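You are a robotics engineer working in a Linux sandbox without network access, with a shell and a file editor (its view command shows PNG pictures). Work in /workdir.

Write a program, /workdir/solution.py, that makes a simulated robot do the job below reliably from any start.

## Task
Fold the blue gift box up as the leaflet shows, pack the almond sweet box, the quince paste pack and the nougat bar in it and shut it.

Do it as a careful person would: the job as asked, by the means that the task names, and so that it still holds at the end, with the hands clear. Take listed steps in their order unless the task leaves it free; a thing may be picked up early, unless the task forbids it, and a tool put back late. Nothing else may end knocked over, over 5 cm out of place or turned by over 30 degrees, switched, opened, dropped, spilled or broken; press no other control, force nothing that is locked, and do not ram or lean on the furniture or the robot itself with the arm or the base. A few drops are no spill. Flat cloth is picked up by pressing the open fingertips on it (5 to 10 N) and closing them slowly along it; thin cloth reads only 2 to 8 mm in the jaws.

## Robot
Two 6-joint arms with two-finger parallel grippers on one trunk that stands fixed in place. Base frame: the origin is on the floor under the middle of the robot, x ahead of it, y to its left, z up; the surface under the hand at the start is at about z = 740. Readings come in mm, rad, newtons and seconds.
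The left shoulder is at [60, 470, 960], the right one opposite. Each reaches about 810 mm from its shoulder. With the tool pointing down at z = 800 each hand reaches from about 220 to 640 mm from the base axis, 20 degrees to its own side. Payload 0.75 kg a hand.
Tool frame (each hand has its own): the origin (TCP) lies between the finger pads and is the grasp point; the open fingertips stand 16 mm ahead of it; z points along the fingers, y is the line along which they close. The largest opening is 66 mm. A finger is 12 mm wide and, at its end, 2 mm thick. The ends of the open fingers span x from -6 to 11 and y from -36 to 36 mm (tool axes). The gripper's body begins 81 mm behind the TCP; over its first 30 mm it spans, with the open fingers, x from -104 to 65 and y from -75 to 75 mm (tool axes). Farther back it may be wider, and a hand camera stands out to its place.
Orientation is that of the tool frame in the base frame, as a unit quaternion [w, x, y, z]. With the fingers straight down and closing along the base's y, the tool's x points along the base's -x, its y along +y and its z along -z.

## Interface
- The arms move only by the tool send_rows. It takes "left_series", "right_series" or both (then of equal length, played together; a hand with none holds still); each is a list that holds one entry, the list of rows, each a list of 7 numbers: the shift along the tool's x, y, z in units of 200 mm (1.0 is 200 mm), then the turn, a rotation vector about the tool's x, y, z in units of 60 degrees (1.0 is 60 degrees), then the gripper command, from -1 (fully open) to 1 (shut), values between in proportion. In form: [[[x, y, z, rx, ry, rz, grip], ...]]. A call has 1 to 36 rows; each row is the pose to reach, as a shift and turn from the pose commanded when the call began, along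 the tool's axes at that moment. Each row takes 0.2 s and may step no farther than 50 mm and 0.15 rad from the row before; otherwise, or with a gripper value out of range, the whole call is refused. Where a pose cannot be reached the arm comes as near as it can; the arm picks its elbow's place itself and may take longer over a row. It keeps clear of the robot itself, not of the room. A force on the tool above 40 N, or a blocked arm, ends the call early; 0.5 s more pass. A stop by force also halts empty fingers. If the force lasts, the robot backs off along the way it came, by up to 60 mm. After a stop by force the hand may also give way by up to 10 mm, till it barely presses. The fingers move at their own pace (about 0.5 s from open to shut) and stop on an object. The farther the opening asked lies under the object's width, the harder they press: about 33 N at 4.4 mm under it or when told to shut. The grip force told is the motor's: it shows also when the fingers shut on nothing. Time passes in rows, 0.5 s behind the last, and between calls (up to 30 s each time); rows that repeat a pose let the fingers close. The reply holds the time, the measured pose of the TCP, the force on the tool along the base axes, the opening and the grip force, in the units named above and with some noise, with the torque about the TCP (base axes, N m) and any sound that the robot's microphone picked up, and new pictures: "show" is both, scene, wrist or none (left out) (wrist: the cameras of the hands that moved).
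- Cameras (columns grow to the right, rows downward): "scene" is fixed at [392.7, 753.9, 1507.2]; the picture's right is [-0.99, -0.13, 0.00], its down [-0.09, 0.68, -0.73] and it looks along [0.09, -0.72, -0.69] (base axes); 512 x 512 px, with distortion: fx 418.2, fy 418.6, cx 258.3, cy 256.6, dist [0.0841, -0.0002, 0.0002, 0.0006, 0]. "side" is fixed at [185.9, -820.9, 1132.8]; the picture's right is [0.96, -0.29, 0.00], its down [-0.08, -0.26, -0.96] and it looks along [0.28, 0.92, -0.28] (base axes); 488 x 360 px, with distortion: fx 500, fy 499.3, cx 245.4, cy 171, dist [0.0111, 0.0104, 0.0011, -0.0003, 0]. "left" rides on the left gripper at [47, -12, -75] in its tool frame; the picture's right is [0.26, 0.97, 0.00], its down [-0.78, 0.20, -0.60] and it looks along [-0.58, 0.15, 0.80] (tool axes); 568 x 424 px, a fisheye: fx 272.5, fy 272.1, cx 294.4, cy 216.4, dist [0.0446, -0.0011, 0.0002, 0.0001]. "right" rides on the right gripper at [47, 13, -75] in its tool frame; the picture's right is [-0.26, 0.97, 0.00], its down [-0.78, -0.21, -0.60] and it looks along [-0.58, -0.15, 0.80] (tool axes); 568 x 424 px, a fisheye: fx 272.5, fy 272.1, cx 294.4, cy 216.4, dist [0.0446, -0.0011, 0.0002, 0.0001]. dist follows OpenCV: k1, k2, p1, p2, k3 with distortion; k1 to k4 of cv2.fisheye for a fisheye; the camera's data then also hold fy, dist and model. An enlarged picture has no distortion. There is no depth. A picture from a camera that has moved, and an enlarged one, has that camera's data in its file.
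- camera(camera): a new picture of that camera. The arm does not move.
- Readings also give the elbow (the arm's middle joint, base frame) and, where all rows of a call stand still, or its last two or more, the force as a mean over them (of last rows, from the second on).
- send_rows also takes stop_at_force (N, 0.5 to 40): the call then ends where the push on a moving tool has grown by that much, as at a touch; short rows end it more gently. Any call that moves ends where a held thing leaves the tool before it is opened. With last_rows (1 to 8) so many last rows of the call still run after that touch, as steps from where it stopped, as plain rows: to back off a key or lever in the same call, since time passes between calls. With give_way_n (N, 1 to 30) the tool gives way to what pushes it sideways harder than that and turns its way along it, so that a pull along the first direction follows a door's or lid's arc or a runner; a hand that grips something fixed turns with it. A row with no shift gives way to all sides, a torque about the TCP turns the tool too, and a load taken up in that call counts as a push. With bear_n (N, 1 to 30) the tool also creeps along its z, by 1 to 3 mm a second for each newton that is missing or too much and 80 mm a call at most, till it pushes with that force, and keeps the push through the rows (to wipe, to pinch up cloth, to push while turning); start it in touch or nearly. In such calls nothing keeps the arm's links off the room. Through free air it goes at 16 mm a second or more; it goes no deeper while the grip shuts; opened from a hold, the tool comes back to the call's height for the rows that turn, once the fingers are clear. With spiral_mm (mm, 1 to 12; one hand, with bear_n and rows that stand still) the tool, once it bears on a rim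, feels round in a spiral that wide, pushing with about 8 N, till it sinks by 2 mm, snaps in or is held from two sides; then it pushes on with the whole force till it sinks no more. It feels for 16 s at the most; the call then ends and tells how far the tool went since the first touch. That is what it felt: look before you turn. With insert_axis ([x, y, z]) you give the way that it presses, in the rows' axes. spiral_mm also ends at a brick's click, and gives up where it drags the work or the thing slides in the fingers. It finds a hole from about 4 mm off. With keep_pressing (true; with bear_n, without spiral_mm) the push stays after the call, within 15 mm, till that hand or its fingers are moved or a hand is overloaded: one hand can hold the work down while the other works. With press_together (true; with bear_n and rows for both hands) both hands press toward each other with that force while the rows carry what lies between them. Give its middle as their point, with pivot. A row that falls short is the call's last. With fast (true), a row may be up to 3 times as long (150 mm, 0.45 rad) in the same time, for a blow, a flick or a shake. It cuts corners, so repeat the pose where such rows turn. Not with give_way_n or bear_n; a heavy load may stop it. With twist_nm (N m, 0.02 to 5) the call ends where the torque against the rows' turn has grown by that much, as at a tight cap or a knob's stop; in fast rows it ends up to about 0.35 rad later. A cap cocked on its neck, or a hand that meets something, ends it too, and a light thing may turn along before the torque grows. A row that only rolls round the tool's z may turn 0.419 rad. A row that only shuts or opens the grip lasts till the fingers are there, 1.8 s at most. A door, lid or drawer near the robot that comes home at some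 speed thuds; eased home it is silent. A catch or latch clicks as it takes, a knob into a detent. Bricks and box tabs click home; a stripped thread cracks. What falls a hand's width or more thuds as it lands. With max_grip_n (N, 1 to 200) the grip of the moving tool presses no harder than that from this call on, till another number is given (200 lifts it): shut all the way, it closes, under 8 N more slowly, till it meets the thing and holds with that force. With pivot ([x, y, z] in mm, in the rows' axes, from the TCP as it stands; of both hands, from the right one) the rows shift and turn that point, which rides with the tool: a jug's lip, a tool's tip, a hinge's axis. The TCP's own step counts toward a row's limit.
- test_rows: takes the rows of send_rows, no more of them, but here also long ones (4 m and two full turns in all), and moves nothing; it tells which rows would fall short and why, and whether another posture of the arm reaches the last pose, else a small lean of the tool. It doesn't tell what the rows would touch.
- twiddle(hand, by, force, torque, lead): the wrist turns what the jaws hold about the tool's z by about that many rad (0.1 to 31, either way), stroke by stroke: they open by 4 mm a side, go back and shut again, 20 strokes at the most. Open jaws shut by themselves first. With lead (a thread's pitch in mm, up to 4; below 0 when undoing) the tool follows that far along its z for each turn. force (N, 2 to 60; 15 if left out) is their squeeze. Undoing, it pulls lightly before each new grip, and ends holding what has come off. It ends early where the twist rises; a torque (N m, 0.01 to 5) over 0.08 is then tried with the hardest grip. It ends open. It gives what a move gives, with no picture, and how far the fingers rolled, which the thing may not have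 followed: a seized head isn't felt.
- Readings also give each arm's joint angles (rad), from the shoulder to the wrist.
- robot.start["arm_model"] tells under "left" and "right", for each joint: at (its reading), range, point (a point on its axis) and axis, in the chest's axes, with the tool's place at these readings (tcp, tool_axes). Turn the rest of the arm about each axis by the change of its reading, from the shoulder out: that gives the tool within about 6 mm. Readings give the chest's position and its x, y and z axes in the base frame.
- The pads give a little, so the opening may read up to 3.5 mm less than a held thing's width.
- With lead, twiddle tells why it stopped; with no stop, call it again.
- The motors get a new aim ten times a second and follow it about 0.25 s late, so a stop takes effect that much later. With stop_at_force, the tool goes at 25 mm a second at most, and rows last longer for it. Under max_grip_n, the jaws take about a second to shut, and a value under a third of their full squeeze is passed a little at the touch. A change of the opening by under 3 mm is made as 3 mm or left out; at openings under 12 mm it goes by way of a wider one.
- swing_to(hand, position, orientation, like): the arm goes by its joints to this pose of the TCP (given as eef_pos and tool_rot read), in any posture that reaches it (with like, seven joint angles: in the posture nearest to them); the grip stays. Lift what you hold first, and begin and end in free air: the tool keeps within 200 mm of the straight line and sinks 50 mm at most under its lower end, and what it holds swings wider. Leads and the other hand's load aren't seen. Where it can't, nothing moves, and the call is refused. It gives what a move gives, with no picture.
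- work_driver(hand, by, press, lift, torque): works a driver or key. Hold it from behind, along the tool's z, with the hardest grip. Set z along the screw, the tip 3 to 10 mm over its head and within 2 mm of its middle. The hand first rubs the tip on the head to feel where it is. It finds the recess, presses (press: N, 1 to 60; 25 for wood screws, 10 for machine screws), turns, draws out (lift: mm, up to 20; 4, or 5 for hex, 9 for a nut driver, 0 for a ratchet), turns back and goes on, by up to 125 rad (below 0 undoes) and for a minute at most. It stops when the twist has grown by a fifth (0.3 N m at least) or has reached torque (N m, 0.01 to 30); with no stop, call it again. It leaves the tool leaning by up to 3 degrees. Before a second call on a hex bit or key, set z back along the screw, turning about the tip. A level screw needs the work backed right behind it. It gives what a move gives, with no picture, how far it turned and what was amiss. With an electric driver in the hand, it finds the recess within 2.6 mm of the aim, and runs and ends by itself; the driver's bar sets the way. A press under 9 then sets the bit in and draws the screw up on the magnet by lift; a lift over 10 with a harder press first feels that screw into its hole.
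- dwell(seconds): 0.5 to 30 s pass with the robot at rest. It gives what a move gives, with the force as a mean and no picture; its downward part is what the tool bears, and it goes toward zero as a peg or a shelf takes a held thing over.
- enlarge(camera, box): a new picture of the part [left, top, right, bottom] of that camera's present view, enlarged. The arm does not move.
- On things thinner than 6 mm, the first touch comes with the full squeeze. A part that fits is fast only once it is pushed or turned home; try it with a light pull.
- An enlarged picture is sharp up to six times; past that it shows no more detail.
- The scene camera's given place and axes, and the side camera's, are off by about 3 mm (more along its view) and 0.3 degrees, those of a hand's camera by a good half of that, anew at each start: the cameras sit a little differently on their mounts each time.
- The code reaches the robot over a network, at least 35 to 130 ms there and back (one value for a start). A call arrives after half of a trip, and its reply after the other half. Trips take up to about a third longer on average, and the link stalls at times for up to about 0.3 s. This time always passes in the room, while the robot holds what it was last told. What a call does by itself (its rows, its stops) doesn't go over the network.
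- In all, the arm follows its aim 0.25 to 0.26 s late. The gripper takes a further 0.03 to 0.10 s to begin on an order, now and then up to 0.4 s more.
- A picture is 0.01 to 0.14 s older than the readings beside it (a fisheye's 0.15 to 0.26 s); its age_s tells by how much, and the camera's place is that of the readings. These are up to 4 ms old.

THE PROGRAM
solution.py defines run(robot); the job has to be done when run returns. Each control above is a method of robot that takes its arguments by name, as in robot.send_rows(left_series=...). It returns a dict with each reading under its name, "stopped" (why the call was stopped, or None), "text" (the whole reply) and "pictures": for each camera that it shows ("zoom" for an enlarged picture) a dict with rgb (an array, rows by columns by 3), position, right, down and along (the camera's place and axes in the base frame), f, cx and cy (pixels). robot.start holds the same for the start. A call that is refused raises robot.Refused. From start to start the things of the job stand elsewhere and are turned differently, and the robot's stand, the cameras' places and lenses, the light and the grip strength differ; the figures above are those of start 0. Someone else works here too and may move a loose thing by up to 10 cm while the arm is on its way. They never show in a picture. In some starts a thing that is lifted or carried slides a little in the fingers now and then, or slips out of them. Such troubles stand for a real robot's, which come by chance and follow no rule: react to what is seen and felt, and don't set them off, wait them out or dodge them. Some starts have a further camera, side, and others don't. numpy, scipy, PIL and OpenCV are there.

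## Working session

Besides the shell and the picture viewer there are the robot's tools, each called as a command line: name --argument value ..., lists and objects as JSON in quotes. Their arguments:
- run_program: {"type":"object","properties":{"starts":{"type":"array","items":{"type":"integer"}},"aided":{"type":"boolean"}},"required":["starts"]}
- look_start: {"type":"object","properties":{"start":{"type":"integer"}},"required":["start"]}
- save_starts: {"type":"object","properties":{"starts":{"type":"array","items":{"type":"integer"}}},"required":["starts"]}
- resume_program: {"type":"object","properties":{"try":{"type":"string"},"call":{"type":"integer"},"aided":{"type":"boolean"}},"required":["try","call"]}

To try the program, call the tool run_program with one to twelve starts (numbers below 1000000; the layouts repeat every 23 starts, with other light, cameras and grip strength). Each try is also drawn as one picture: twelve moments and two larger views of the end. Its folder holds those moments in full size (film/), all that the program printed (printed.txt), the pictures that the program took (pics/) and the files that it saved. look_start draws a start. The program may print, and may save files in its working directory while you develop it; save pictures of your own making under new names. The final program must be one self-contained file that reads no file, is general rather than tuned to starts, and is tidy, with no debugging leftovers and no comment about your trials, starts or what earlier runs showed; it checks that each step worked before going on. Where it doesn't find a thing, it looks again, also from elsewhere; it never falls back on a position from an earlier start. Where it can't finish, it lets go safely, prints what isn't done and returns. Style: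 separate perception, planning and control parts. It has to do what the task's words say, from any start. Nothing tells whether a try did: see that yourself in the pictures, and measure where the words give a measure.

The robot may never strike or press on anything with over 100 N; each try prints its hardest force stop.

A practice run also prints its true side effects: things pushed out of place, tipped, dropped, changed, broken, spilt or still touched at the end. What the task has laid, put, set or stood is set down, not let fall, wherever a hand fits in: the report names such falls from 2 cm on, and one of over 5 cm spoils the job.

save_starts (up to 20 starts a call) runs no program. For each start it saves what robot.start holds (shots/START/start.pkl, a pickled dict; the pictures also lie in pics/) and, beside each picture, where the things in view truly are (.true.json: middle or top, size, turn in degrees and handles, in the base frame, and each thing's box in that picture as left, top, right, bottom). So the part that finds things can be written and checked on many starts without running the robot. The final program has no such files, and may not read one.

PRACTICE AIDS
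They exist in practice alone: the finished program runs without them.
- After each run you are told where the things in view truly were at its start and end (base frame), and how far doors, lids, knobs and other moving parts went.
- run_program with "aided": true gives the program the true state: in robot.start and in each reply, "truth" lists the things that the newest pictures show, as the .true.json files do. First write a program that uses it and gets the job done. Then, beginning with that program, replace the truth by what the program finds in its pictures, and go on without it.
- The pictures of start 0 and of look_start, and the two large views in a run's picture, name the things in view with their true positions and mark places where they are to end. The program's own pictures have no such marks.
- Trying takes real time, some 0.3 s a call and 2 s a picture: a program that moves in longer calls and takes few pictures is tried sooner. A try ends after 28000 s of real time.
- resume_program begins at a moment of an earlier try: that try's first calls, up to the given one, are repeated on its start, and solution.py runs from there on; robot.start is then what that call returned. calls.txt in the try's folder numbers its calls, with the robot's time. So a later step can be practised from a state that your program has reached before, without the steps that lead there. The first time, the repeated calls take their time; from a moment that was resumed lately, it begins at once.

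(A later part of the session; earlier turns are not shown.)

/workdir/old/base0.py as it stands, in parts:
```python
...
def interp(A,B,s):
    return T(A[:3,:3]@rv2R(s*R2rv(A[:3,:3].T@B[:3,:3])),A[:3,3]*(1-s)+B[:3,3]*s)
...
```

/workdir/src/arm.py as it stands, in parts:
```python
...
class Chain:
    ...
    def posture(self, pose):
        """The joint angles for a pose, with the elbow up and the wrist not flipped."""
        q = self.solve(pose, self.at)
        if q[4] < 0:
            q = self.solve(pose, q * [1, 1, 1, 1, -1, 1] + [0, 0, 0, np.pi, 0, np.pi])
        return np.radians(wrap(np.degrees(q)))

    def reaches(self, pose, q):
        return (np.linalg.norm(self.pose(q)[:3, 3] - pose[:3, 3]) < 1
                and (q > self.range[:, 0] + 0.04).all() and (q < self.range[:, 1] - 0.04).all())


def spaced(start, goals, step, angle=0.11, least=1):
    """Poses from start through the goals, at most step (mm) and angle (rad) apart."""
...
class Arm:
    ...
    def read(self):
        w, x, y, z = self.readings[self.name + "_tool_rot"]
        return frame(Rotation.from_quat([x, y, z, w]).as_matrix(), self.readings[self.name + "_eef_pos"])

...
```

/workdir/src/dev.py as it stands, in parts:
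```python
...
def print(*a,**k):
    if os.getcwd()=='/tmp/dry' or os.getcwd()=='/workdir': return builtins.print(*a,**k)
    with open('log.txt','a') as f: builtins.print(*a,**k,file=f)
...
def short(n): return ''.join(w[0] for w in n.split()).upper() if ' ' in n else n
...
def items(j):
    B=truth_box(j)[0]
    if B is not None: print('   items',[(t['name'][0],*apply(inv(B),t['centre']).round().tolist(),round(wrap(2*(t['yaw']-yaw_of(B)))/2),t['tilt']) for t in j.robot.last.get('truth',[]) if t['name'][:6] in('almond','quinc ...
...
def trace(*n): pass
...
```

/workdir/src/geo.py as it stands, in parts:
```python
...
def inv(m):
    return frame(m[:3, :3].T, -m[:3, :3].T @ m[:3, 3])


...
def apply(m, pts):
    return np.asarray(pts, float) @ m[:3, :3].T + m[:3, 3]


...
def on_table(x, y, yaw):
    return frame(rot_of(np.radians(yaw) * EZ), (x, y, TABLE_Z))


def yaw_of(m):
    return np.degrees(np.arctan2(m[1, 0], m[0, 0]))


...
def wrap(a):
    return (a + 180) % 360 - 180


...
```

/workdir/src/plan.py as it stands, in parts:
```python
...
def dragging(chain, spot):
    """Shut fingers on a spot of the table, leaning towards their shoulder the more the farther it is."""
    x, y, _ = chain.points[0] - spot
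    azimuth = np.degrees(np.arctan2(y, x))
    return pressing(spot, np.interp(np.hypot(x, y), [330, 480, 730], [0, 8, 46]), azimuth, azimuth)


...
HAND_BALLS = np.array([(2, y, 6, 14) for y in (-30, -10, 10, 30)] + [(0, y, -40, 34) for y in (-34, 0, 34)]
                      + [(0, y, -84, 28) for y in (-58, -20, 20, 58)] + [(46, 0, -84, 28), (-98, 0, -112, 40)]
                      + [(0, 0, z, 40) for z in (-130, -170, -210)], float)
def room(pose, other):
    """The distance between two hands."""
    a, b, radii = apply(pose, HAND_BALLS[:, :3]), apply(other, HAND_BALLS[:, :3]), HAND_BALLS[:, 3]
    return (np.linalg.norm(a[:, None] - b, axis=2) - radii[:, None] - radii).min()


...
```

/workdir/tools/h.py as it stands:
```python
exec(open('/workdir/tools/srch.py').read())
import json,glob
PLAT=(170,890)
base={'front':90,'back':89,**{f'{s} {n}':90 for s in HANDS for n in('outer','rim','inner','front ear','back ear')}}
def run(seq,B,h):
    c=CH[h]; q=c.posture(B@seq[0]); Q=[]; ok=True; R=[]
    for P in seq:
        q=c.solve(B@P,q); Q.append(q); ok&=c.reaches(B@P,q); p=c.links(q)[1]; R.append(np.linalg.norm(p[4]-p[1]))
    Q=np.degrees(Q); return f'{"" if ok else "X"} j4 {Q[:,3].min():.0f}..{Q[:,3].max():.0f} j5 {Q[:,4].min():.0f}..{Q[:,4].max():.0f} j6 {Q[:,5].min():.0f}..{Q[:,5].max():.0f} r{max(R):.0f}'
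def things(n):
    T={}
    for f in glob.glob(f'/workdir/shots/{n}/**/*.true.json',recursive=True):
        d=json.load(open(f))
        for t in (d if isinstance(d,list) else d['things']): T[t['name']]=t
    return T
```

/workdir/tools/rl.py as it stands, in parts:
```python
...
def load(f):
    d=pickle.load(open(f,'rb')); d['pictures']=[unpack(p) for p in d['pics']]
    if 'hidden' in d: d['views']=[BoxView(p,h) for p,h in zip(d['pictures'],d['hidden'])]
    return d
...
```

```bash
cd /workdir; cat > /tmp/b.py <<'E'
exec(open('/workdir/tools/h.py').read())
def parts_of(chain,pose):
    q=chain.posture(pose)
    if not chain.reaches(pose,q): return (-90,-90,-90)
    lim=np.degrees(np.minimum(q-chain.range[:,0],chain.range[:,1]-q)).min()
    return lim,np.degrees(q[4])-14,(apply(pose,HAND_BALLS[:,:3])[:,0]-HAND_BALLS[:,3]).min()
ch=(CH['left'],CH['right'])
for flaps,ends in ((155,108),(180,135),(205,160),(255,166)):
  for dy in (0,):
    B=on_table(340,flaps+dy,np.interp(flaps,[155,205],[-15,0])); way=[B]+spaced(B,[on_table(345,flaps,30),on_table(380,ends,90)],12,.08) if 'spaced' in globals() else None
    print('flaps',flaps)
    for right in ((-46,-73),(-30,-80),(-25,-95),(-15,-85),(-5,-110),(0,-75),(35,-135)):
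        o=[]
        for left in ((112,74),(170,90)):
            sp=np.array([(*left,3),(*right,3)]); PP=[[dragging(c,s) for c,s in zip(ch,apply(p,sp))] for p in way[::4]+way[-1:]]
            R=np.array([parts_of(ch[1],p[1]) for p in PP]).min(0); L=np.array([parts_of(ch[0],p[0]) for p in PP]).min(0)
            o.append(f'L{L.round()} room {min(room(*p) for p in PP):.0f}')
        print('  ',right,'R',R.round(),*o, 'far %.0f'%max(np.linalg.norm(apply(p,(*right,3))[:2]-[60,-470]) for p in way))
E
python3 /tmp/b.py; for d in runs/07[34]_start*; do echo -n "$(basename $d) "; grep "drag:7" $d/trace.txt | sed -e 's/.*drag:7 \(.\) \[\([^]]*\)\].*/\1[\2]/' | awk '{printf "%s ",$0}' | sed -e 's/  */ /g' | cut -c1-170; echo; done
```

```text
flaps 155
   (-46, -73) R [ 13.  10. 181.] L[ 31.  19. 238.] room 36 L[ 27.  15. 227.] room 94 far 661
   (-30, -80) R [ 11.   9. 195.] L[ 31.  19. 238.] room 26 L[ 27.  15. 227.] room 85 far 678
   (-25, -95) R [  8.   9. 197.] L[ 31.  19. 238.] room 26 L[ 27.  15. 227.] room 84 far 691
   (-15, -85) R [  8.   9. 208.] L[ 31.  19. 238.] room 18 L[ 27.  15. 227.] room 75 far 694
   (-5, -110) R [  4.   8. 213.] L[ 31.  19. 238.] room 19 L[ 27.  15. 227.] room 73 far 716
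   (0, -75) R [  7.   8. 223.] L[ 31.  19. 238.] room 8 L[ 27.  15. 227.] room 63 far 700
   (35, -135) R [-90. -90. -90.] L[ 31.  19. 238.] room 12 L[ 27.  15. 227.] room 52 far 763
flaps 180
   (-46, -73) R [ 10.   9. 187.] L[ 34.  18. 241.] room 42 L[ 29.  13. 227.] room 100 far 683
   (-30, -80) R [  7.   8. 202.] L[ 34.  18. 241.] room 34 L[ 29.  13. 227.] room 93 far 700
   (-25, -95) R [  4.   8. 206.] L[ 34.  18. 241.] room 32 L[ 29.  13. 227.] room 94 far 713
   (-15, -85) R [  4.   8. 216.] L[ 34.  18. 241.] room 25 L[ 29.  13. 227.] room 86 far 716
   (-5, -110) R [-90. -90. -90.] L[ 34.  18. 241.] room 22 L[ 29.  13. 227.] room 82 far 738
   (0, -75) R [  2.   8. 230.] L[ 34.  18. 241.] room 15 L[ 29.  13. 227.] room 70 far 723
   (35, -135) R [-90. -90. -90.] L[ 34.  18. 241.] room 10 L[ 29.  13. 227.] room 56 far 785
flaps 205
   (-46, -73) R [  6.   8. 195.] L[ 36.  17. 244.] room 46 L[ 31.  11. 225.] room 108 far 704
   (-30, -80) R [  3.   8. 210.] L[ 36.  17. 244.] room 39 L[ 31.  11. 225.] room 101 far 721
   (-25, -95) R [-90. -90. -90.] L[ 36.  17. 244.] room 41 L[ 31.  11. 225.] room 105 far 734
   (-15, -85) R [-90. -90. -90.] L[ 36.  17. 244.] room 32 L[ 31.  11. 225.] room 92 far 736
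   (-5, -110) R [-90. -90. -90.] L[ 36.  17. 244.] room 26 L[ 31.  11. 225.] room 88 far 759
   (0, -75) R [-90. -90. -90.] L[ 36.  17. 244.] room 16 L[ 31.  11. 225.] room 75 far 744
   (35, -135) R [-90. -90. -90.] L[ 36.  17. 244.] room 10 L[ 31.  11. 225.] room 61 far 806
flaps 255
   (-46, -73) R [  5.   8. 192.] L[ 39.  16. 244.] room 47 L[ 33.  11. 225.] room 111 far 709
   (-30, -80) R [-90. -90. -90.] L[ 39.  16. 244.] room 41 L[ 33.  11. 225.] room 103 far 726
   (-25, -95) R [-90. -90. -90.] L[ 39.  16. 244.] room 42 L[ 33.  11. 225.] room 106 far 739
   (-15, -85) R [-90. -90. -90.] L[ 39.  16. 244.] room 33 L[ 33.  11. 225.] room 93 far 741
   (-5, -110) R [-90. -90. -90.] L[ 39.  16. 244.] room 27 L[ 33.  11. 225.] room 90 far 764
   (0, -75) R [-90. -90. -90.] L[ 39.  16. 244.] room 17 L[ 33.  11. 225.] room 76 far 749
   (35, -135) R [-90. -90. -90.] L[ 39.  16. 244.] room 10 L[ 33.  11. 225.] room 62 far 811
073_start10 l[113 74 11] r[ 4 -183 11] l[114 73 11] r[-43 -70 11] l[113 75 10] r[-41 -76 12] 

073_start12 l[112 72 9] r[ 3 -182 12] l[113 73 10] r[ 4 -181 10] l[116 74 9] r[-44 -68 14] l[112 73 11] r[-43 -72 10] l[112 74 11] r[-42 -74 9] l[112 76 10] r[-41 -75 10] 

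073_start7 l[114 71 10] r[ 5 -183 11] l[114 72 11] r[-42 -70 9] l[113 74 11] r[-43 -75 10] 

073_start9 l[173 84 10] r[ 40 -133 13] l[176 87 13] r[ 40 -132 11] l[118 73 12] r[-43 -71 8] l[170 88 11] r[-42 -74 11] l[170 91 9] r[-43 -78 11] 

074_start11 l[114 74 9] r[ 36 -133 11] l[115 73 9] r[-44 -68 13] l[111 75 10] r[-42 -75 13] 

074_start13 l[173 88 10] r[ 36 -129 10] l[174 88 12] r[ 38 -131 10] l[116 72 10] r[-44 -69 11] l[170 90 9] r[-42 -75 12] 

074_start14 l[117 70 12] r[ 2 -182 11] l[174 89 11] r[ 38 -131 9] l[117 73 10] r[-44 -70 9] l[171 92 10] r[-43 -76 11] 

074_start15 l[173 87 10] r[ 39 -131 12] l[115 72 10] r[-41 -70 11] l[112 74 11] r[-41 -73 12] 

074_start16 l[113 72 9] r[ 5 -185 12] l[116 72 11] r[-43 -70 11] l[112 73 11] r[-42 -74 11] 

074_start17 l[113 74 10] r[ 2 -181 14] l[113 73 12] r[-42 -69 11] l[113 74 9] r[-44 -79 10] 

074_start20 l[170 88 9] r[ -1 -111 10] l[116 72 10] r[ 3 -181 11] l[176 88 12] r[ 38 -130 12] l[117 72 11] r[-44 -70 13] l[107 73 33] r[-46 -76 10] l[111 76 9] r[-49 -76 12] l[112 76

074_start22 l[112 74 7] r[ 7 -184 12] l[114 74 9] r[-45 -69 12] l[112 76 10] r[-44 -76 11] 

074_start3 l[112 74 10] r[ 5 -183 12] l[114 73 10] r[ 4 -182 11] l[114 73 10] r[-43 -70 11] l[113 74 10] r[-42 -74 11] 

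074_start4 l[175 90 11] r[ 35 -131 11] l[117 72 12] r[-44 -69 10] l[170 89 11] r[-43 -76 11] 

074_start5 l[117 71 10] r[ 2 -181 10] l[114 72 11] r[-42 -69 11] l[113 74 11] r[-42 -77 11] 

074_start6 l[116 71 10] r[ 4 -181 14] l[115 73 10] r[-42 -70 12] l[112 74 11] r[-43 -74 9] 
```

```bash
cd /workdir; for s in 3 4 6 14 15 16 17; do echo "== $s"; grep -E "pinch_tuck:1[78]|lead_tuck_in|shut_lid|withdraw" runs/074_start$s/trace.txt | tail -11 | cut -c1-130; tail -4 runs/074_start$s/log.txt | cut -c1-130; done
```

```text
== 3
#579 withdraw:8 r [-106 -152   67] e [ 0 -1 -3] F [ 1  0 -4] g66/0.1 dB [-1 -1  0]  
#580 withdraw:8 r [-112 -135  133] e [1 0 0] F [ 1  0 -3] g66/0.1 dB [-1 -1  0]  
#792 pinch_tuck:17 l [ 27 -10 152] e [ 0  2 -1] F [ 6 -4  3] g48/0.4 dB [-1  3  0]  back=91 lid=10 tuck=105
#793 pinch_tuck:18 l [ 24 -10 140] e [ 0  2 -4] F [-8  4  3] g40/1.1 dB [-1  3  0]  lid=13 tuck=122
#794 lead_tuck_in:3 l [ -8 -10 117] e [2 2 3] F [ 4 -4  3] g37/0.7 dB [-13   3   0]  lid=30 tuck=133
#795 lead_tuck_in:5 l [-25 -11  82] e [2 1 2] F [-1  1  6] g37/3.1 dB [-13   3   1]  lid=60 tuck=136
#796 lead_tuck_in:7 l [-31 -12  80] e [4 0 4] F [-3  4  5] g45/3.1 dB [-12   2   1]  lid=64 tuck=122
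#797 lead_tuck_in:8 l [-39 -12  80] e [7 0 4] F [-1  4  3] g66/1.4 dB [-12   2   1]  tuck=105
#798 shut_lid:8 l [-45 -11  60] e [3 1 3] F [1 0 5] g66/0.7 dB [-12   2   1]  lid=85 tuck=94
#799 shut_lid:9 l [-48  -9  53] e [ 1  3 -4] F [ 2 -1  7] g66/1.1 dB [-13   3   1]  lid=91 tuck=88
#801 shut_lid:11 l [-49 -11 107] e [0 1 0] F [ 0  0 -3] g66/0.0 dB [-14   4   0]  
== 6 t=1626
   glance 0.86 8858
#814 342,108,-12 0.91x4  e(-2 2 0) LW=93 lid=91 tuck=88
== 7 t=1719
== 4
#546 withdraw:8 r [-177 -417  111] e [ 0 -1  2] F [ 0  0 -3] g30/0.1 dB [-2 -1  0]  
#547 withdraw:8 r [-189 -427  172] e [ 0 -1  1] F [ 1  0 -4] g30/0.2 dB [-2 -1  0]  
#727 pinch_tuck:17 l [ 26 -10 153] e [0 2 0] F [ 6 -2  4] g48/1.1 dB [-1  3  0]  lid=15 tuck=110
#728 pinch_tuck:18 l [ 21 -12 140] e [-2  0 -4] F [-9  4  2] g41/1.1 dB [5 2 2]  lid=19 tuck=120
#729 lead_tuck_in:3 l [ -8 -11 118] e [2 1 3] F [ 5 -5  2] g36/1.7 dB [-7  2  2]  lid=34 tuck=133
#730 lead_tuck_in:5 l [-26 -13  82] e [ 1 -1  3] F [-1  0  6] g36/3.3 dB [-7  2  2]  lid=65
#731 lead_tuck_in:7 l [-32 -13  79] e [ 2 -1  3] F [-3  4  3] g45/2.8 dB [-6  2  2]  lid=70 tuck=115
#732 lead_tuck_in:8 l [-41 -11  79] e [5 1 3] F [-2  4  3] g66/0.1 dB [-7  2  2]  tuck=104
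#733 shut_lid:8 l [-45 -12  61] e [4 0 3] F [ 1 -1  5] g66/0.0 dB [-7  2  2]  lid=88 tuck=91
#734 shut_lid:9 l [-46 -11  57] e [3 1 0] F [ 2  0 12] g66/0.1 dB [-7  2  2]  lid=91 tuck=88
#736 shut_lid:11 l [-48  -9 107] e [1 3 0] F [ 0  1 -3] g66/0.0 dB [-8  4  1]  
#717 345,101,-12 0.95  e(2 -1 0) 
== 6 t=1506
#749 348,104,-10 0.87x4  e(-1 0 1) LW=93 lid=91 tuck=88
== 7 t=1602
== 6
#724 pinch_tuck:17 l [ 27 -12 152] e [ 0  0 -1] F [ 4 -3  5] g48/1.9 dB [-2  5  0]  back=91 lid=16 tuck=114
#725 pinch_tuck:18 l [ 23 -14 137] e [ 0 -2 -7] F [-8  4  3] g40/1.0 dB [-1  4  0]  lid=14 tuck=129
#726 lead_tuck_in:3 l [ -8 -12 116] e [3 0 1] F [ 5 -5  2] g35/2.0 dB [-13   4   0]  lid=31 tuck=140
#727 lead_tuck_in:5 l [-25 -13  81] e [ 2 -1  2] F [-1  0  6] g36/2.4 dB [-13   4   0]  lid=64
#728 lead_tuck_in:7 l [-30 -14  79] e [ 5 -2  3] F [-4  5  4] g45/3.8 dB [-12   4   1]  lid=68 tuck=127
#729 lead_tuck_in:8 l [-39 -14  79] e [ 7 -2  2] F [-1  4  3] g66/0.3 dB [-13   4   0]  tuck=104
#730 shut_lid:8 l [-44 -13  59] e [ 4 -1  2] F [ 1 -1  6] g66/0.9 dB [-14   4   0]  lid=90 tuck=89
#731 shut_lid:9 l [-44 -13  58] e [ 4 -1  1] F [ 1  0 12] g66/0.6 dB [-14   4   0]  
#733 shut_lid:11 l [-47 -12 105] e [ 1  0 -2] F [ 0  1 -4] g66/0.0 dB [-14   5   0]  
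== 6 t=1480
   glance 0.87 9632
#745 342,104,-10 0.88x4  e(-1 -1 0) LW=92 lid=91 tuck=88
== 7 t=1573
== 14
#580 withdraw:8 r [-197 -351  112] e [ 1 -1  2] F [ 0 -1 -3] g30/0.1 dB [-1 -1  0]  
#581 withdraw:8 r [-183 -342  172] e [1 1 1] F [ 0  0 -3] g30/0.0 dB [-1 -1  0]  
#761 pinch_tuck:17 l [ 26 -11 153] e [-1  1  0] F [ 5 -3  4] g48/1.6 dB [-2  5  0]  lid=14 tuck=108
#762 pinch_tuck:18 l [ 22 -13 141] e [-1 -1 -4] F [-9  3  3] g40/1.5 dB [-2  5  0]  lid=16 tuck=126
#763 lead_tuck_in:3 l [ -7 -11 118] e [3 1 3] F [ 4 -4  2] g37/1.1 dB [-15   4   0]  lid=30 tuck=137
#764 lead_tuck_in:5 l [-23 -11  84] e [4 1 4] F [1 0 6] g38/2.9 dB [-14   5   0]  lid=60 tuck=140
#765 lead_tuck_in:7 l [-29 -13  81] e [6 0 5] F [-3  5  3] g45/2.7 dB [-14   5   0]  back=91 lid=64 tuck=128
#766 lead_tuck_in:8 l [-39 -12  81] e [7 0 5] F [-1  3  4] g66/0.0 dB [-15   4   0]  tuck=105
#767 shut_lid:8 l [-45 -12  60] e [4 0 3] F [1 0 6] g66/0.1 dB [-15   4   0]  lid=87 tuck=92
#768 shut_lid:9 l [-46 -12  57] e [3 0 0] F [ 2 -1  9] g66/0.1 dB [-15   4   0]  lid=91 tuck=88
#770 shut_lid:11 l [-47 -12 107] e [2 0 0] F [ 1  0 -4] g66/0.1 dB [-17   5   0]  
#751 344,103,-12 0.94  e(2 -2 -0) 
== 6 t=1601
#782 339,109,-12 0.90x4  e(-1 0 0) LW=94 lid=91 tuck=88
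== 7 t=1692
== 15
#807 pinch_tuck:17 l [ 27 -10 154] e [0 2 2] F [ 5 -3  4] g48/1.5 dB [-2  0  0]  lid=15 tuck=106
#808 pinch_tuck:18 l [ 22 -11 141] e [-1  1 -3] F [-8  4  4] g41/1.1 dB [-2  0  0]  lid=17 tuck=125
#809 lead_tuck_in:3 l [ -6 -10 119] e [5 2 4] F [ 5 -4  2] g37/1.5 dB [-14   0   0]  lid=29 tuck=136
#810 lead_tuck_in:5 l [-23 -11  84] e [3 1 4] F [ 0 -1  5] g38/2.6 dB [-14   0   0]  back=91 lid=61 tuck=138
#811 lead_tuck_in:7 l [-30 -12  80] e [4 0 4] F [-3  5  4] g47/2.7 dB [-13   0   0]  lid=66 tuck=124
#812 lead_tuck_in:8 l [-40 -11  81] e [6 2 5] F [-3  4  3] g66/0.3 dB [-14   0  -1]  tuck=105
#813 shut_lid:8 l [-45 -11  62] e [4 1 5] F [1 0 6] g66/0.2 dB [-14   0  -1]  lid=87 tuck=93
#814 shut_lid:9 l [-46 -11  58] e [3 1 0] F [ 1 -1  9] g66/0.4 dB [-14   0  -1]  lid=91 tuck=88
#816 shut_lid:11 l [-47 -11 107] e [2 1 0] F [-1  1 -3] g66/0.1 dB [-15   2  -1]  
Trying to fold the panel 'lid': the box seems to have been moved
#804 347,105,-10 0.92  e(2 0 0) LW=92 tuck=49
#828 343,109,-10 0.89x4  e(-1 1 0) lid=91 tuck=88
== 7 t=1839
== 16
#710 shut_lid:9 l [-41 -12  71] e [ 7  0 14] F [-3  6 36] g66/0.0 dB [-18   0   0]  
#712 shut_lid:11 l [-49 -12 105] e [-1  0 -2] F [-1  1 -3] g66/0.0 dB [-22   1   0]  lid=47 tuck=95
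#733 pinch_tuck:17 l [ -9 -11 126] e [-1  1 -4] F [-7  4  1] g48/1.3 dB [ 2 -2 -1]  lid=40 tuck=108
#734 pinch_tuck:18 l [ -9 -11 118] e [-1  1 -4] F [-2 -1  4] g40/0.4 dB [ 2 -2 -1]  lid=43 tuck=119
#736 lead_tuck_in:3 l [ -8  -8 113] e [ 3  4 -2] F [ 6 -4 -2] g35/2.1 dB [14 -1 -2]  lid=49 tuck=113
#737 lead_tuck_in:5 l [-25 -10  80] e [2 2 0] F [1 0 4] g36/1.6 dB [13 -3 -1]  lid=71 tuck=108
#738 lead_tuck_in:7 l [-33 -11  77] e [2 1 1] F [-4  4  3] g47/0.8 dB [13 -3 -1]  lid=74 tuck=102
#739 lead_tuck_in:8 l [-43 -11  77] e [3 1 1] F [-2  5  2] g66/0.0 dB [11 -3 -1]  
#740 shut_lid:8 l [-45 -11  58] e [3 1 1] F [1 0 4] g66/0.1 dB [11 -3 -1]  lid=89 tuck=91
#741 shut_lid:9 l [-47 -10  55] e [ 1  2 -2] F [ 3 -3 10] g66/0.1 dB [10 -4 -2]  lid=91 tuck=88
#743 shut_lid:11 l [-49 -12 106] e [-1  0 -1] F [ 0  0 -4] g66/0.0 dB [ 8 -2 -2]  
#724 351,95,-11 0.82x4  e(-2 3 1) LW=93 lid=44 tuck=81
   glance 0.87 12355
#757 357,93,-13 0.90x4  e(-2 1 0) lid=91 tuck=89
== 7 t=1674
== 17
#508 withdraw:8 r [-101 -276   65] e [-1 -1 -3] F [ 0  0 -3] g66/0.0 dB [-1 -1  0]  
#509 withdraw:8 r [ -97 -260  129] e [-1  0 -2] F [ 1  0 -3] g66/0.0 dB [-1 -1  0]  
#734 pinch_tuck:17 l [ 28 -10 153] e [1 2 1] F [ 6 -2  4] g48/1.8 dB [-3  1  0]  lid=12 tuck=111
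#735 pinch_tuck:18 l [ 24 -11 142] e [ 0  1 -2] F [-3  0  5] g40/1.5 dB [-3  1  0]  lid=14 tuck=128
#736 lead_tuck_in:3 l [ -6 -10 117] e [4 2 2] F [ 4 -4  2] g38/1.4 dB [-15   1   0]  lid=28 tuck=138
#737 lead_tuck_in:5 l [-23 -11  82] e [4 1 3] F [-2  0  6] g38/3.0 dB [-15   1   0]  lid=59 tuck=140
#738 lead_tuck_in:7 l [-29 -12  79] e [6 0 4] F [-3  4  3] g47/3.0 dB [-14   1   0]  lid=64 tuck=128
#739 lead_tuck_in:8 l [-40 -11  81] e [6 1 5] F [-2  3  3] g66/2.2 dB [-15   1   0]  tuck=106
#740 shut_lid:8 l [-45 -11  61] e [3 1 4] F [ 0 -1  5] g66/0.2 dB [-15   1   0]  lid=86 tuck=93
#741 shut_lid:9 l [-46 -11  57] e [2 1 0] F [1 1 9] g66/1.5 dB [-16   1   0]  lid=91 tuck=88
#743 shut_lid:11 l [-47 -12 107] e [1 0 0] F [ 0  0 -4] g66/0.1 dB [-17   2   0]  
#724 342,106,-11 0.94  e(2 -2 0) 
== 6 t=1578
#749 336,109,-11 0.94  e(-2 -0 0) LW=94 lid=91 tuck=88
== 7 t=1646
```

```bash
cd /workdir; grep -E "pinch_tuck|lead_tuck_in|shut_lid|withdraw" runs/074_start16/trace.txt | tail -24 | head -13 | cut -c1-130; grep -E "^#(6[5-9][0-9]|7[0-9][0-9]) " runs/074_start16/log.txt | cut -c1-130;  for s in 3 4 6 14 15 16 17; do echo "== $s"; grep -E "Trying|stop |glance" runs/074_start$s/log.txt | cut -c1-130; grep -B1 -A1 "Trying to fold the panel 'lid'" runs/074_start$s/log.txt | head -0; done; grep -B4 -A2 "Trying to fold the panel 'lid'" runs/074_start15/log.txt
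```

```text
#702 pinch_tuck:15 l [147 -12 202] e [1 0 3] F [13 -8  1] g60/0.1 dB [-5  0  0]  lid=-33
#703 pinch_tuck:17 l [ 26 -10 151] e [-1  2 -2] F [ 6 -2  4] g48/1.0 dB [-5  0  0]  lid=10 tuck=115
#704 pinch_tuck:18 l [ 21 -11 138] e [-2  1 -6] F [-8  3  3] g40/1.5 dB [-5  0  0]  lid=14 tuck=132
#705 lead_tuck_in:3 l [ -8 -11 117] e [3 2 2] F [ 4 -4  1] g37/0.9 dB [-17   0   0]  lid=26 tuck=139
#706 lead_tuck_in:5 l [-24 -11  83] e [3 1 4] F [0 0 7] g38/3.2 dB [-17   0   0]  lid=56 tuck=142
#707 lead_tuck_in:7 l [-31 -12  79] e [4 0 3] F [-3  3  5] g46/2.4 dB [-16   1   0]  lid=64 tuck=130
#708 lead_tuck_in:8 l [-40 -12  79] e [6 0 3] F [-2  4  3] g66/0.1 dB [-18   0   0]  tuck=106
#709 shut_lid:8 l [-41 -12  71] e [ 7  0 14] F [-2  5 23] g66/0.0 dB [-18   0   0]  lid=72 tuck=104
#710 shut_lid:9 l [-41 -12  71] e [ 7  0 14] F [-3  6 36] g66/0.0 dB [-18   0   0]  
#712 shut_lid:11 l [-49 -12 105] e [-1  0 -2] F [-1  1 -3] g66/0.0 dB [-22   1   0]  lid=47 tuck=95
#729 pinch_tuck:12 r [ 66 -18  54] e [-1  0  0] F [-5 -6  2] g0/22.3 dB [ 1 -2 -1]  lid=43 tuck=81
#732 pinch_tuck:15 l [-18 -11 140] e [1 1 1] F [ 2 -1  3] g60/0.0 dB [ 1 -2 -1]  
#733 pinch_tuck:17 l [ -9 -11 126] e [-1  1 -4] F [-7  4  1] g48/1.3 dB [ 2 -2 -1]  lid=40 tuck=108
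#670 343,106,-11 0.97  e(1 -0 1) 
#694 346,105,-11 0.94  e(4 -1 0) 
#724 351,95,-11 0.82x4  e(-2 3 1) LW=93 lid=44 tuck=81
#757 357,93,-13 0.90x4  e(-2 1 0) lid=91 tuck=89
== 3
Trying to pack the almond sweet box: the almond sweet box has been moved
   glance 0.86 8858
== 4
Trying to pack the quince paste pack: stopped in row 2 (right hand): the held thing left the tool; the commanded pose is now the m
   glance 0.87 35365
== 6
   glance 0.87 9632
== 14
   stop 484 row 2 (left hand): the force on the tool passed its limit at 40 
Trying to roll the left inner wall in till its tabs click: stopped in row 2 (left hand): the force on the tool passed its limit at
Trying to pack the quince paste pack: stopped in row 1 (right hand): the held thing left the tool; the commanded pose is now the m
== 15
   stop 217 row 4 (left hand): the force on the tool passed its limit at 40 
   glance 0.79 7191
Trying to fold the panel 'lid': the box seems to have been moved
== 16
   glance 0.87 12355
== 17
Trying to pack the almond sweet box: the almond sweet box has been moved
#764 346,105,-10 0.95  e(1 0 -0) 
#788 346,104,-10 0.93  e(1 0 -0) 
== 6 t=1726
   glance 0.79 7191
Trying to fold the panel 'lid': the box seems to have been moved
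#804 347,105,-10 0.92  e(2 0 0) LW=92 tuck=49
#828 343,109,-10 0.89x4  e(-1 1 0) lid=91 tuck=88
```

```bash
cd /workdir; cat > /tmp/a.py <<'E'
exec(open('/workdir/tools/rl.py').read().split("if __name__")[0])
for s in (3,4,5,6,14,15,16,17):
    fs=sorted(glob.glob(f'/workdir/runs/074_start{s}/look_*.pkl'))
    for f in fs[-(7 if s in(5,16) else 5):]:
        d=pickle.load(open(f,'rb'))
        if d['box'] is None or len(d['items'])<1: continue
        print(s,f[-8:-4],[(k[0],*(inv(d['box'])@P)[:3,3].round().astype(int).tolist(),round(wrap(2*yaw_of(inv(d['box'])@P))/2),t) for k,(P,t) in d['items'].items()],{short(k):round(v) for k,v in d['true'].items() if k in('lid','tuck','left wing','right wing')})
d=load('/workdir/runs/074_start16/look_0724.pkl'); e=load('/workdir/runs/074_start16/look_0694.pkl')
cv2.imwrite('/workdir/view/m.png',np.vstack([np.hstack([p.rgb[...,::-1] for p in x['pictures'][:2]]) for x in(e,d)]))
E
python3 /tmp/a.py
```

```text
3 0702 [('a', 2, -38, 3, -1, 0), ('q', 1, 41, 3, -1, 0), ('n', 4, 4, 3, 0, 0)] {'tuck': 10, 'lid': -30, 'RW': 0, 'LW': 0}
3 0734 [('a', 2, -38, 3, 0, 0), ('q', 2, 41, 3, 0, 0), ('n', 4, 5, 3, 0, 0)] {'tuck': 10, 'RW': 95, 'lid': -33, 'LW': 0}
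3 0758 [('a', 1, -39, 3, 0, 0), ('q', 2, 41, 3, 0, 0), ('n', 4, 5, 3, 0, 0)] {}
3 0782 [('a', 1, -39, 3, 0, 0), ('q', 1, 41, 3, 0, 0), ('n', 4, 5, 3, 0, 0)] {}
3 0814 [('a', 1, -39, 3, -1, 0), ('q', 1, 42, 3, 0, 0), ('n', 4, 5, 3, 0, 0)] {'lid': 91, 'RW': 95, 'tuck': 88, 'LW': 93}
4 0637 [('a', 3, -41, 3, 0, 0), ('q', 4, 44, 3, 0, 0), ('n', 3, 3, 3, 0, 0)] {'tuck': 10, 'lid': -30, 'RW': 0, 'LW': 0}
4 0670 [('a', 2, -41, 3, 1, 0), ('q', 3, 44, 3, 1, 0), ('n', 3, 4, 3, 1, 0)] {'tuck': 10, 'RW': 95, 'lid': -33, 'LW': 0}
4 0693 [('a', 4, -41, 3, 0, 0), ('q', 4, 44, 3, 0, 0), ('n', 5, 3, 3, 0, 0)] {}
4 0717 [('a', 4, -40, 3, 1, 0), ('q', 3, 44, 3, 1, 0), ('n', 4, 4, 3, 0, 0)] {}
4 0749 [('a', 3, -41, 3, 0, 0), ('q', 2, 45, 3, 0, 0), ('n', 3, 4, 3, 0, 0)] {'lid': 91, 'tuck': 88, 'RW': 94, 'LW': 93}
5 0593 [('a', 2, -39, 3, 0, 0), ('q', 5, 41, 3, 0, 0), ('n', 1, 6, 3, 0, 0)] {'tuck': 10, 'lid': -31, 'LW': 0, 'RW': 0}
5 0612 [('a', 2, -38, 3, 0, 0), ('q', 5, 42, 3, 0, 0), ('n', 1, 6, 3, 0, 0)] {'tuck': 10, 'lid': -31, 'RW': 0, 'LW': 0}
5 0646 [('a', 3, -39, 3, 0, 0), ('q', 5, 42, 3, 1, 0), ('n', 1, 6, 3, 1, 0)] {'tuck': 11, 'RW': 93, 'lid': -33, 'LW': 0}
5 0671 [('a', 2, -38, 3, 0, 0), ('q', 5, 42, 3, 1, 0), ('n', 1, 6, 3, 1, 0)] {}
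5 0693 [('a', 2, -38, 3, 0, 0), ('q', 5, 42, 3, 0, 0), ('n', 2, 6, 3, 1, 0)] {}
5 0721 [('a', -7, -18, 3, -1, 0), ('q', 4, 56, 3, 1, 0), ('n', 1, 20, 3, 1, 0)] {'tuck': 58, 'RW': 75, 'lid': -14, 'LW': 92}
5 0740 [('a', -2, -18, 3, -2, 0), ('q', 10, 58, 3, -1, 0), ('n', -1, 22, 3, -1, 0)] {'tuck': 62, 'lid': -5, 'RW': 75, 'LW': 92}
6 0633 [('a', 3, -40, 3, 0, 0), ('q', 4, 41, 3, 0, 0), ('n', 6, 3, 3, 0, 0)] {'tuck': 10, 'lid': -30, 'RW': 0, 'LW': 0}
6 0667 [('a', 4, -40, 3, -1, 0), ('q', 3, 42, 3, 0, 0), ('n', 5, 4, 3, 0, 0)] {'tuck': 10, 'RW': 92, 'lid': -32, 'LW': 0}
6 0691 [('a', 5, -41, 3, -1, 0), ('q', 3, 41, 3, 1, 0), ('n', 6, 3, 3, 0, 0)] {}
6 0715 [('a', 4, -40, 3, -1, 0), ('q', 2, 42, 3, 0, 0), ('n', 5, 4, 3, 0, 0)] {}
6 0745 [('a', 5, -41, 3, 0, 0), ('q', 3, 42, 3, 1, 0), ('n', 6, 3, 3, 0, 0)] {'lid': 91, 'RW': 92, 'tuck': 88, 'LW': 92}
14 0669 [('a', 4, -38, 3, 0, 0), ('q', 5, 41, 3, 0, 0), ('n', 3, 2, 3, 0, 0)] {'tuck': 10, 'lid': -31, 'RW': 0, 'LW': 0}
14 0703 [('a', 4, -37, 3, 1, 0), ('q', 4, 42, 3, 1, 0), ('n', 3, 3, 3, 0, 0)] {'tuck': 10, 'RW': 96, 'lid': -32, 'LW': 0}
14 0728 [('a', 3, -37, 3, 1, 0), ('q', 4, 42, 3, 1, 0), ('n', 2, 2, 3, 0, 0)] {}
14 0751 [('a', 3, -37, 3, 0, 0), ('q', 4, 42, 3, 0, 0), ('n', 3, 3, 3, 0, 0)] {}
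14 0782 [('a', 5, -37, 3, 0, 0), ('q', 4, 42, 3, 0, 0), ('n', 3, 3, 3, 0, 0)] {'lid': 91, 'RW': 96, 'tuck': 88, 'LW': 94}
15 0739 [('a', 6, -37, 3, 1, 0), ('q', 7, 40, 3, 1, 0), ('n', 5, 4, 3, 1, 0)] {'tuck': 9, 'RW': 93, 'lid': -31, 'LW': 0}
15 0764 [('a', 6, -38, 3, 0, 0), ('q', 7, 40, 3, 0, 0), ('n', 5, 4, 3, 0, 0)] {}
15 0788 [('a', 6, -38, 3, 0, 0), ('q', 7, 41, 3, 0, 0), ('n', 4, 4, 3, 0, 0)] {}
15 0804 [('a', 7, -37, 3, 0, 0), ('q', 7, 40, 3, 0, 0), ('n', 5, 4, 3, 0, 0)] {'tuck': 49, 'RW': 93, 'lid': -31, 'LW': 92}
15 0828 [('a', 6, -37, 3, 1, 0), ('q', 7, 40, 3, 0, 0), ('n', 4, 4, 3, 1, 0)] {'lid': 91, 'tuck': 88, 'RW': 93, 'LW': 92}
16 0593 [('a', 3, -41, 3, 1, 0), ('q', 3, 44, 3, 0, 0), ('n', 4, 3, 3, 0, 0)] {'tuck': 10, 'lid': -30, 'LW': 0, 'RW': 0}
16 0611 [('a', 1, -41, 3, 1, 0), ('q', 3, 44, 3, 0, 0), ('n', 3, 3, 3, 0, 0)] {'tuck': 10, 'lid': -30, 'RW': 0, 'LW': 0}
16 0644 [('a', 2, -40, 3, 2, 0), ('q', 4, 44, 3, 0, 0), ('n', 3, 3, 3, 0, 0)] {'tuck': 10, 'RW': 92, 'lid': -32, 'LW': 0}
16 0670 [('a', 3, -40, 3, 2, 0), ('q', 5, 44, 3, 0, 0), ('n', 4, 3, 3, 0, 0)] {}
16 0694 [('a', 2, -40, 3, 2, 0), ('q', 4, 44, 3, 0, 0), ('n', 3, 3, 3, 0, 0)] {}
16 0724 [('a', 3, -41, 3, 1, 0), ('q', 5, 45, 3, 0, 0), ('n', 3, 3, 3, -1, 0)] {'tuck': 81, 'lid': 44, 'RW': 92, 'LW': 93}
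16 0757 [('a', 3, -43, 3, 1, 0), ('q', 6, 46, 3, -1, 0), ('n', 5, 2, 3, -1, 0)] {'lid': 91, 'tuck': 89, 'RW': 92, 'LW': 93}
17 0640 [('a', 0, -40, 3, -1, 0), ('q', 3, 45, 3, 0, 0), ('n', 0, 4, 3, 0, 0)] {'tuck': 10, 'lid': -30, 'RW': 0, 'LW': 0}
17 0676 [('a', 1, -40, 3, 0, 0), ('q', 3, 45, 3, 0, 0), ('n', 0, 3, 3, 0, 0)] {'tuck': 10, 'RW': 96, 'lid': -33, 'LW': 0}
17 0701 [('a', 1, -40, 3, -1, 0), ('q', 4, 44, 3, -1, 0), ('n', 1, 3, 3, -1, 0)] {}
17 0724 [('a', 0, -41, 3, -1, 0), ('q', 3, 44, 3, 0, 0), ('n', 0, 3, 3, -1, 0)] {}
17 0749 [('a', 0, -41, 3, -1, 0), ('q', 4, 45, 3, -1, 0), ('n', 1, 3, 3, -1, 0)] {'lid': 91, 'RW': 96, 'tuck': 88, 'LW': 94}
```

View /workdir/view/m.png

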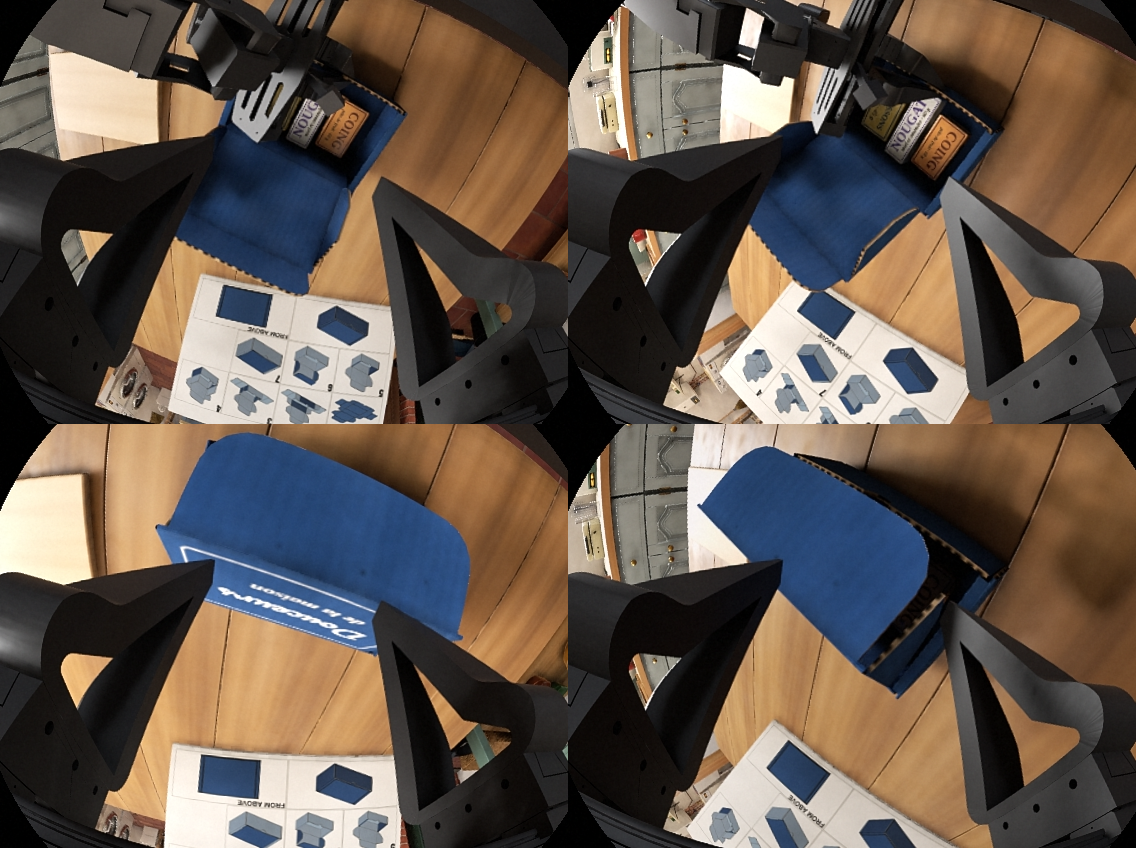

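```bash
cd /workdir; python3 - <<'E'
import glob,re,itertools
first={'pry':'pry:8','front':'raise_front:11','back':'take_lid:4','ear':'fold_ear:8','lift':'lift_flap:10','crease':'crease_rim:11','roll':'roll_flap:5','pinch':'pinch_wall:4','press':'press_rim:8','drag':'drag:7 l','slide':'slide:4','pick':'pick:13','wing':'fold_wing:10','tuck':'fold_tuck:5','shut':'pinch_tuck:15'}
for d in sorted(glob.glob('runs/07[34]_start*')):
    seq=[]
    for l in open(d+'/trace.txt'):
        f=l.split()[1].split(':')[0]
        if f in('take','let_go','hold_down','hold_front','withdraw','jaws','release','draw_tabs_in','take_lid','find_in_hand','lead_tuck_in','shut_lid','start_wing','put_in','put_back'): continue
        n=int(l.split()[1].split(':')[1]); 
        if not seq or seq[-1][0]!=f or (n<seq[-1][1] and not(f=='drag' and l.split()[2]=='r')) or (f=='slide'): seq.append([f,n])
        else: seq[-1][1]=n
    print(d[5:],' '.join(k.replace('raise_','').replace('fold_','').replace('_flap','').replace('_rim','')+(f'*{c}' if c>1 else '') for k,c in((k,len(list(g))) for k,g in itertools.groupby(s[0] for s in seq))))
E
grep -B8 -A6 "^#484\|^#485" runs/074_start14/trace.txt | cut -c1-140; grep -B3 -A3 "^#21[78]" runs/074_start15/trace.txt | cut -c1-140
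```

```text
073_start10 drag pry*2 drag*2 pry*2 front slide back slide ear*2 lift crease roll pinch_wall press slide ear slide ear lift crease roll press slide pick*4 slide wing tuck wing*2
073_start12 drag*2 pry*2 drag*4 pry*2 front slide back slide ear*2 lift crease roll press slide ear slide ear lift crease roll press slide pick*4 slide wing tuck wing*2
073_start7 drag pry*2 drag*2 pry*2 front slide back slide ear*2 lift crease roll crease roll crease roll pinch_wall press slide ear*2 lift crease roll press slide pick*3 slide wing tuck wing*3
073_start9 drag pry drag pry*2 drag*3 pry*2 front back slide ear*2 lift crease roll press slide ear*2 lift crease roll press slide pick*3 slide wing tuck wing*2
074_start11 drag pry*2 drag*2 pry*2 front slide back slide ear*2 lift crease roll press slide ear slide ear lift*5
074_start13 drag*2 pry*2 drag*2 pry*2 front back slide ear*2 lift crease roll press slide ear slide ear lift*5
074_start14 drag*2 pry*2 drag*2 pry*2 front slide back slide ear*2 lift crease roll pinch_wall press slide ear*2 lift crease roll press slide pick*4 slide wing tuck wing pinch_tuck
074_start15 drag pry*2 drag*2 pry*3 front slide back slide ear*2 lift crease roll crease roll pinch_wall press slide ear slide ear lift crease roll press slide pick*3 slide wing tuck wing pinch_tuck
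074_start16 drag pry*2 drag*2 pry*2 front slide back slide ear*2 lift crease roll press slide ear*2 lift crease roll press slide pick*3 slide wing tuck wing pinch_tuck*2
074_start17 drag pry*2 drag*2 pry*2 front slide back slide ear*2 lift crease roll press slide ear*2 lift crease roll press slide pick*3 slide wing tuck wing pinch_tuck
074_start20 drag*2 pry*2 drag pry*3 drag*6
074_start22 drag pry*2 drag*2 pry*2 front slide back slide ear*2 lift crease roll press slide ear slide ear slide lift*5
074_start3 drag pry*3 drag pry*2 drag*2 pry*2 front slide back slide ear*2 lift crease roll press slide ear*2 lift crease roll press slide pick*3 slide wing tuck wing pinch_tuck
074_start4 drag pry*2 drag*2 pry*2 front slide back slide ear*2 lift crease roll press slide ear*2 lift crease roll press slide pick*4 slide wing tuck wing pinch_tuck
074_start5 drag pry*2 drag*2 pry*2 front slide back slide ear*2 lift crease roll press slide ear*2 lift crease roll press slide pick*3 slide wing tuck wing pinch_tuck bad
074_start6 drag pry*2 drag*2 pry*3 front slide back slide ear*2 lift crease roll press slide ear*2 lift crease roll press slide pick*3 slide wing tuck wing pinch_tuck
#468 crease_rim:16 l [-6 83 66] e [-1  0 -1] F [-8  3 25] g0/24.3 dB [-1  1  0]  LO=90 LR=91
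#470 crease_rim:19 l [ -5 155  91] e [ 0 -3  0] F [ 1 -1  2] g0/24.0 dB [-1  1  0]  LO=51 LR=52
#478 roll_flap:5 l [ 6 66 56] e [-1  1  1] F [-4  3  2] g51/0.0 dB [-1  0  0]  LI=35 LO=88 LR=76 RI=88
#479 roll_flap:7 l [ 8 73 20] e [1 0 2] F [-3  1  3] g36/0.4 dB [-1  0  0]  LI=53 LR=98
#480 draw_tabs_in:4 l [ 9 82 22] e [ 2 -3  1] F [-1  0  0] g16/9.6 dB [-1  0  0]  LFE=90 LI=100 LO=90 LR=72
#481 draw_tabs_in:5 l [ 7 83 22] e [ 0 -2  1] F [ 5 -5 -3] g15/5.2 dB [-2  1  0]  LI=102
#482 draw_tabs_in:8 l [ 7 86 22] e [0 1 1] F [ 2 -2  0] g9/17.8 dB [-2  1  0]  LI=111 LR=69
#483 draw_tabs_in:10 l [ 8 86 10] e [ 0  1 -1] F [-1 -1 22] g9/18.6 dB [-2  1  0]  LI=100 LR=80
#485 draw_tabs_in:13 l [ 6 89  7] e [0 0 0] F [0 0 2] g19/0.3 dB [-3  0  1]  
#487 withdraw:8 l [-6 89 32] e [-2  1 -3] F [ 5 -1 -4] g32/0.1 dB [-3  0  1]  
#488 withdraw:8 l [-19  86  97] e [-1  0 -1] F [ 5 -2 -2] g32/0.0 dB [-3  0  1]  
#497 press_rim:7 l [-8 83 66] e [-3 -1  0] F [-1 -2 16] g0/24.7 dB [-2  0  0]  LI=87 LR=94
#498 press_rim:7 l [-8 83 66] e [-3 -1  0] F [-10   2  23] g0/24.5 dB [-2  0  0]  
#499 press_rim:8 l [-4 83 86] e [ 1 -2  0] F [ 0 -1 -4] g0/24.3 dB [-2  0  0]  
#506 let_go:8 r [-58 -24  42] e [ 2 -2 -1] F [-1 -6  2] g2/30.5 dB [-1  2  0]  
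```

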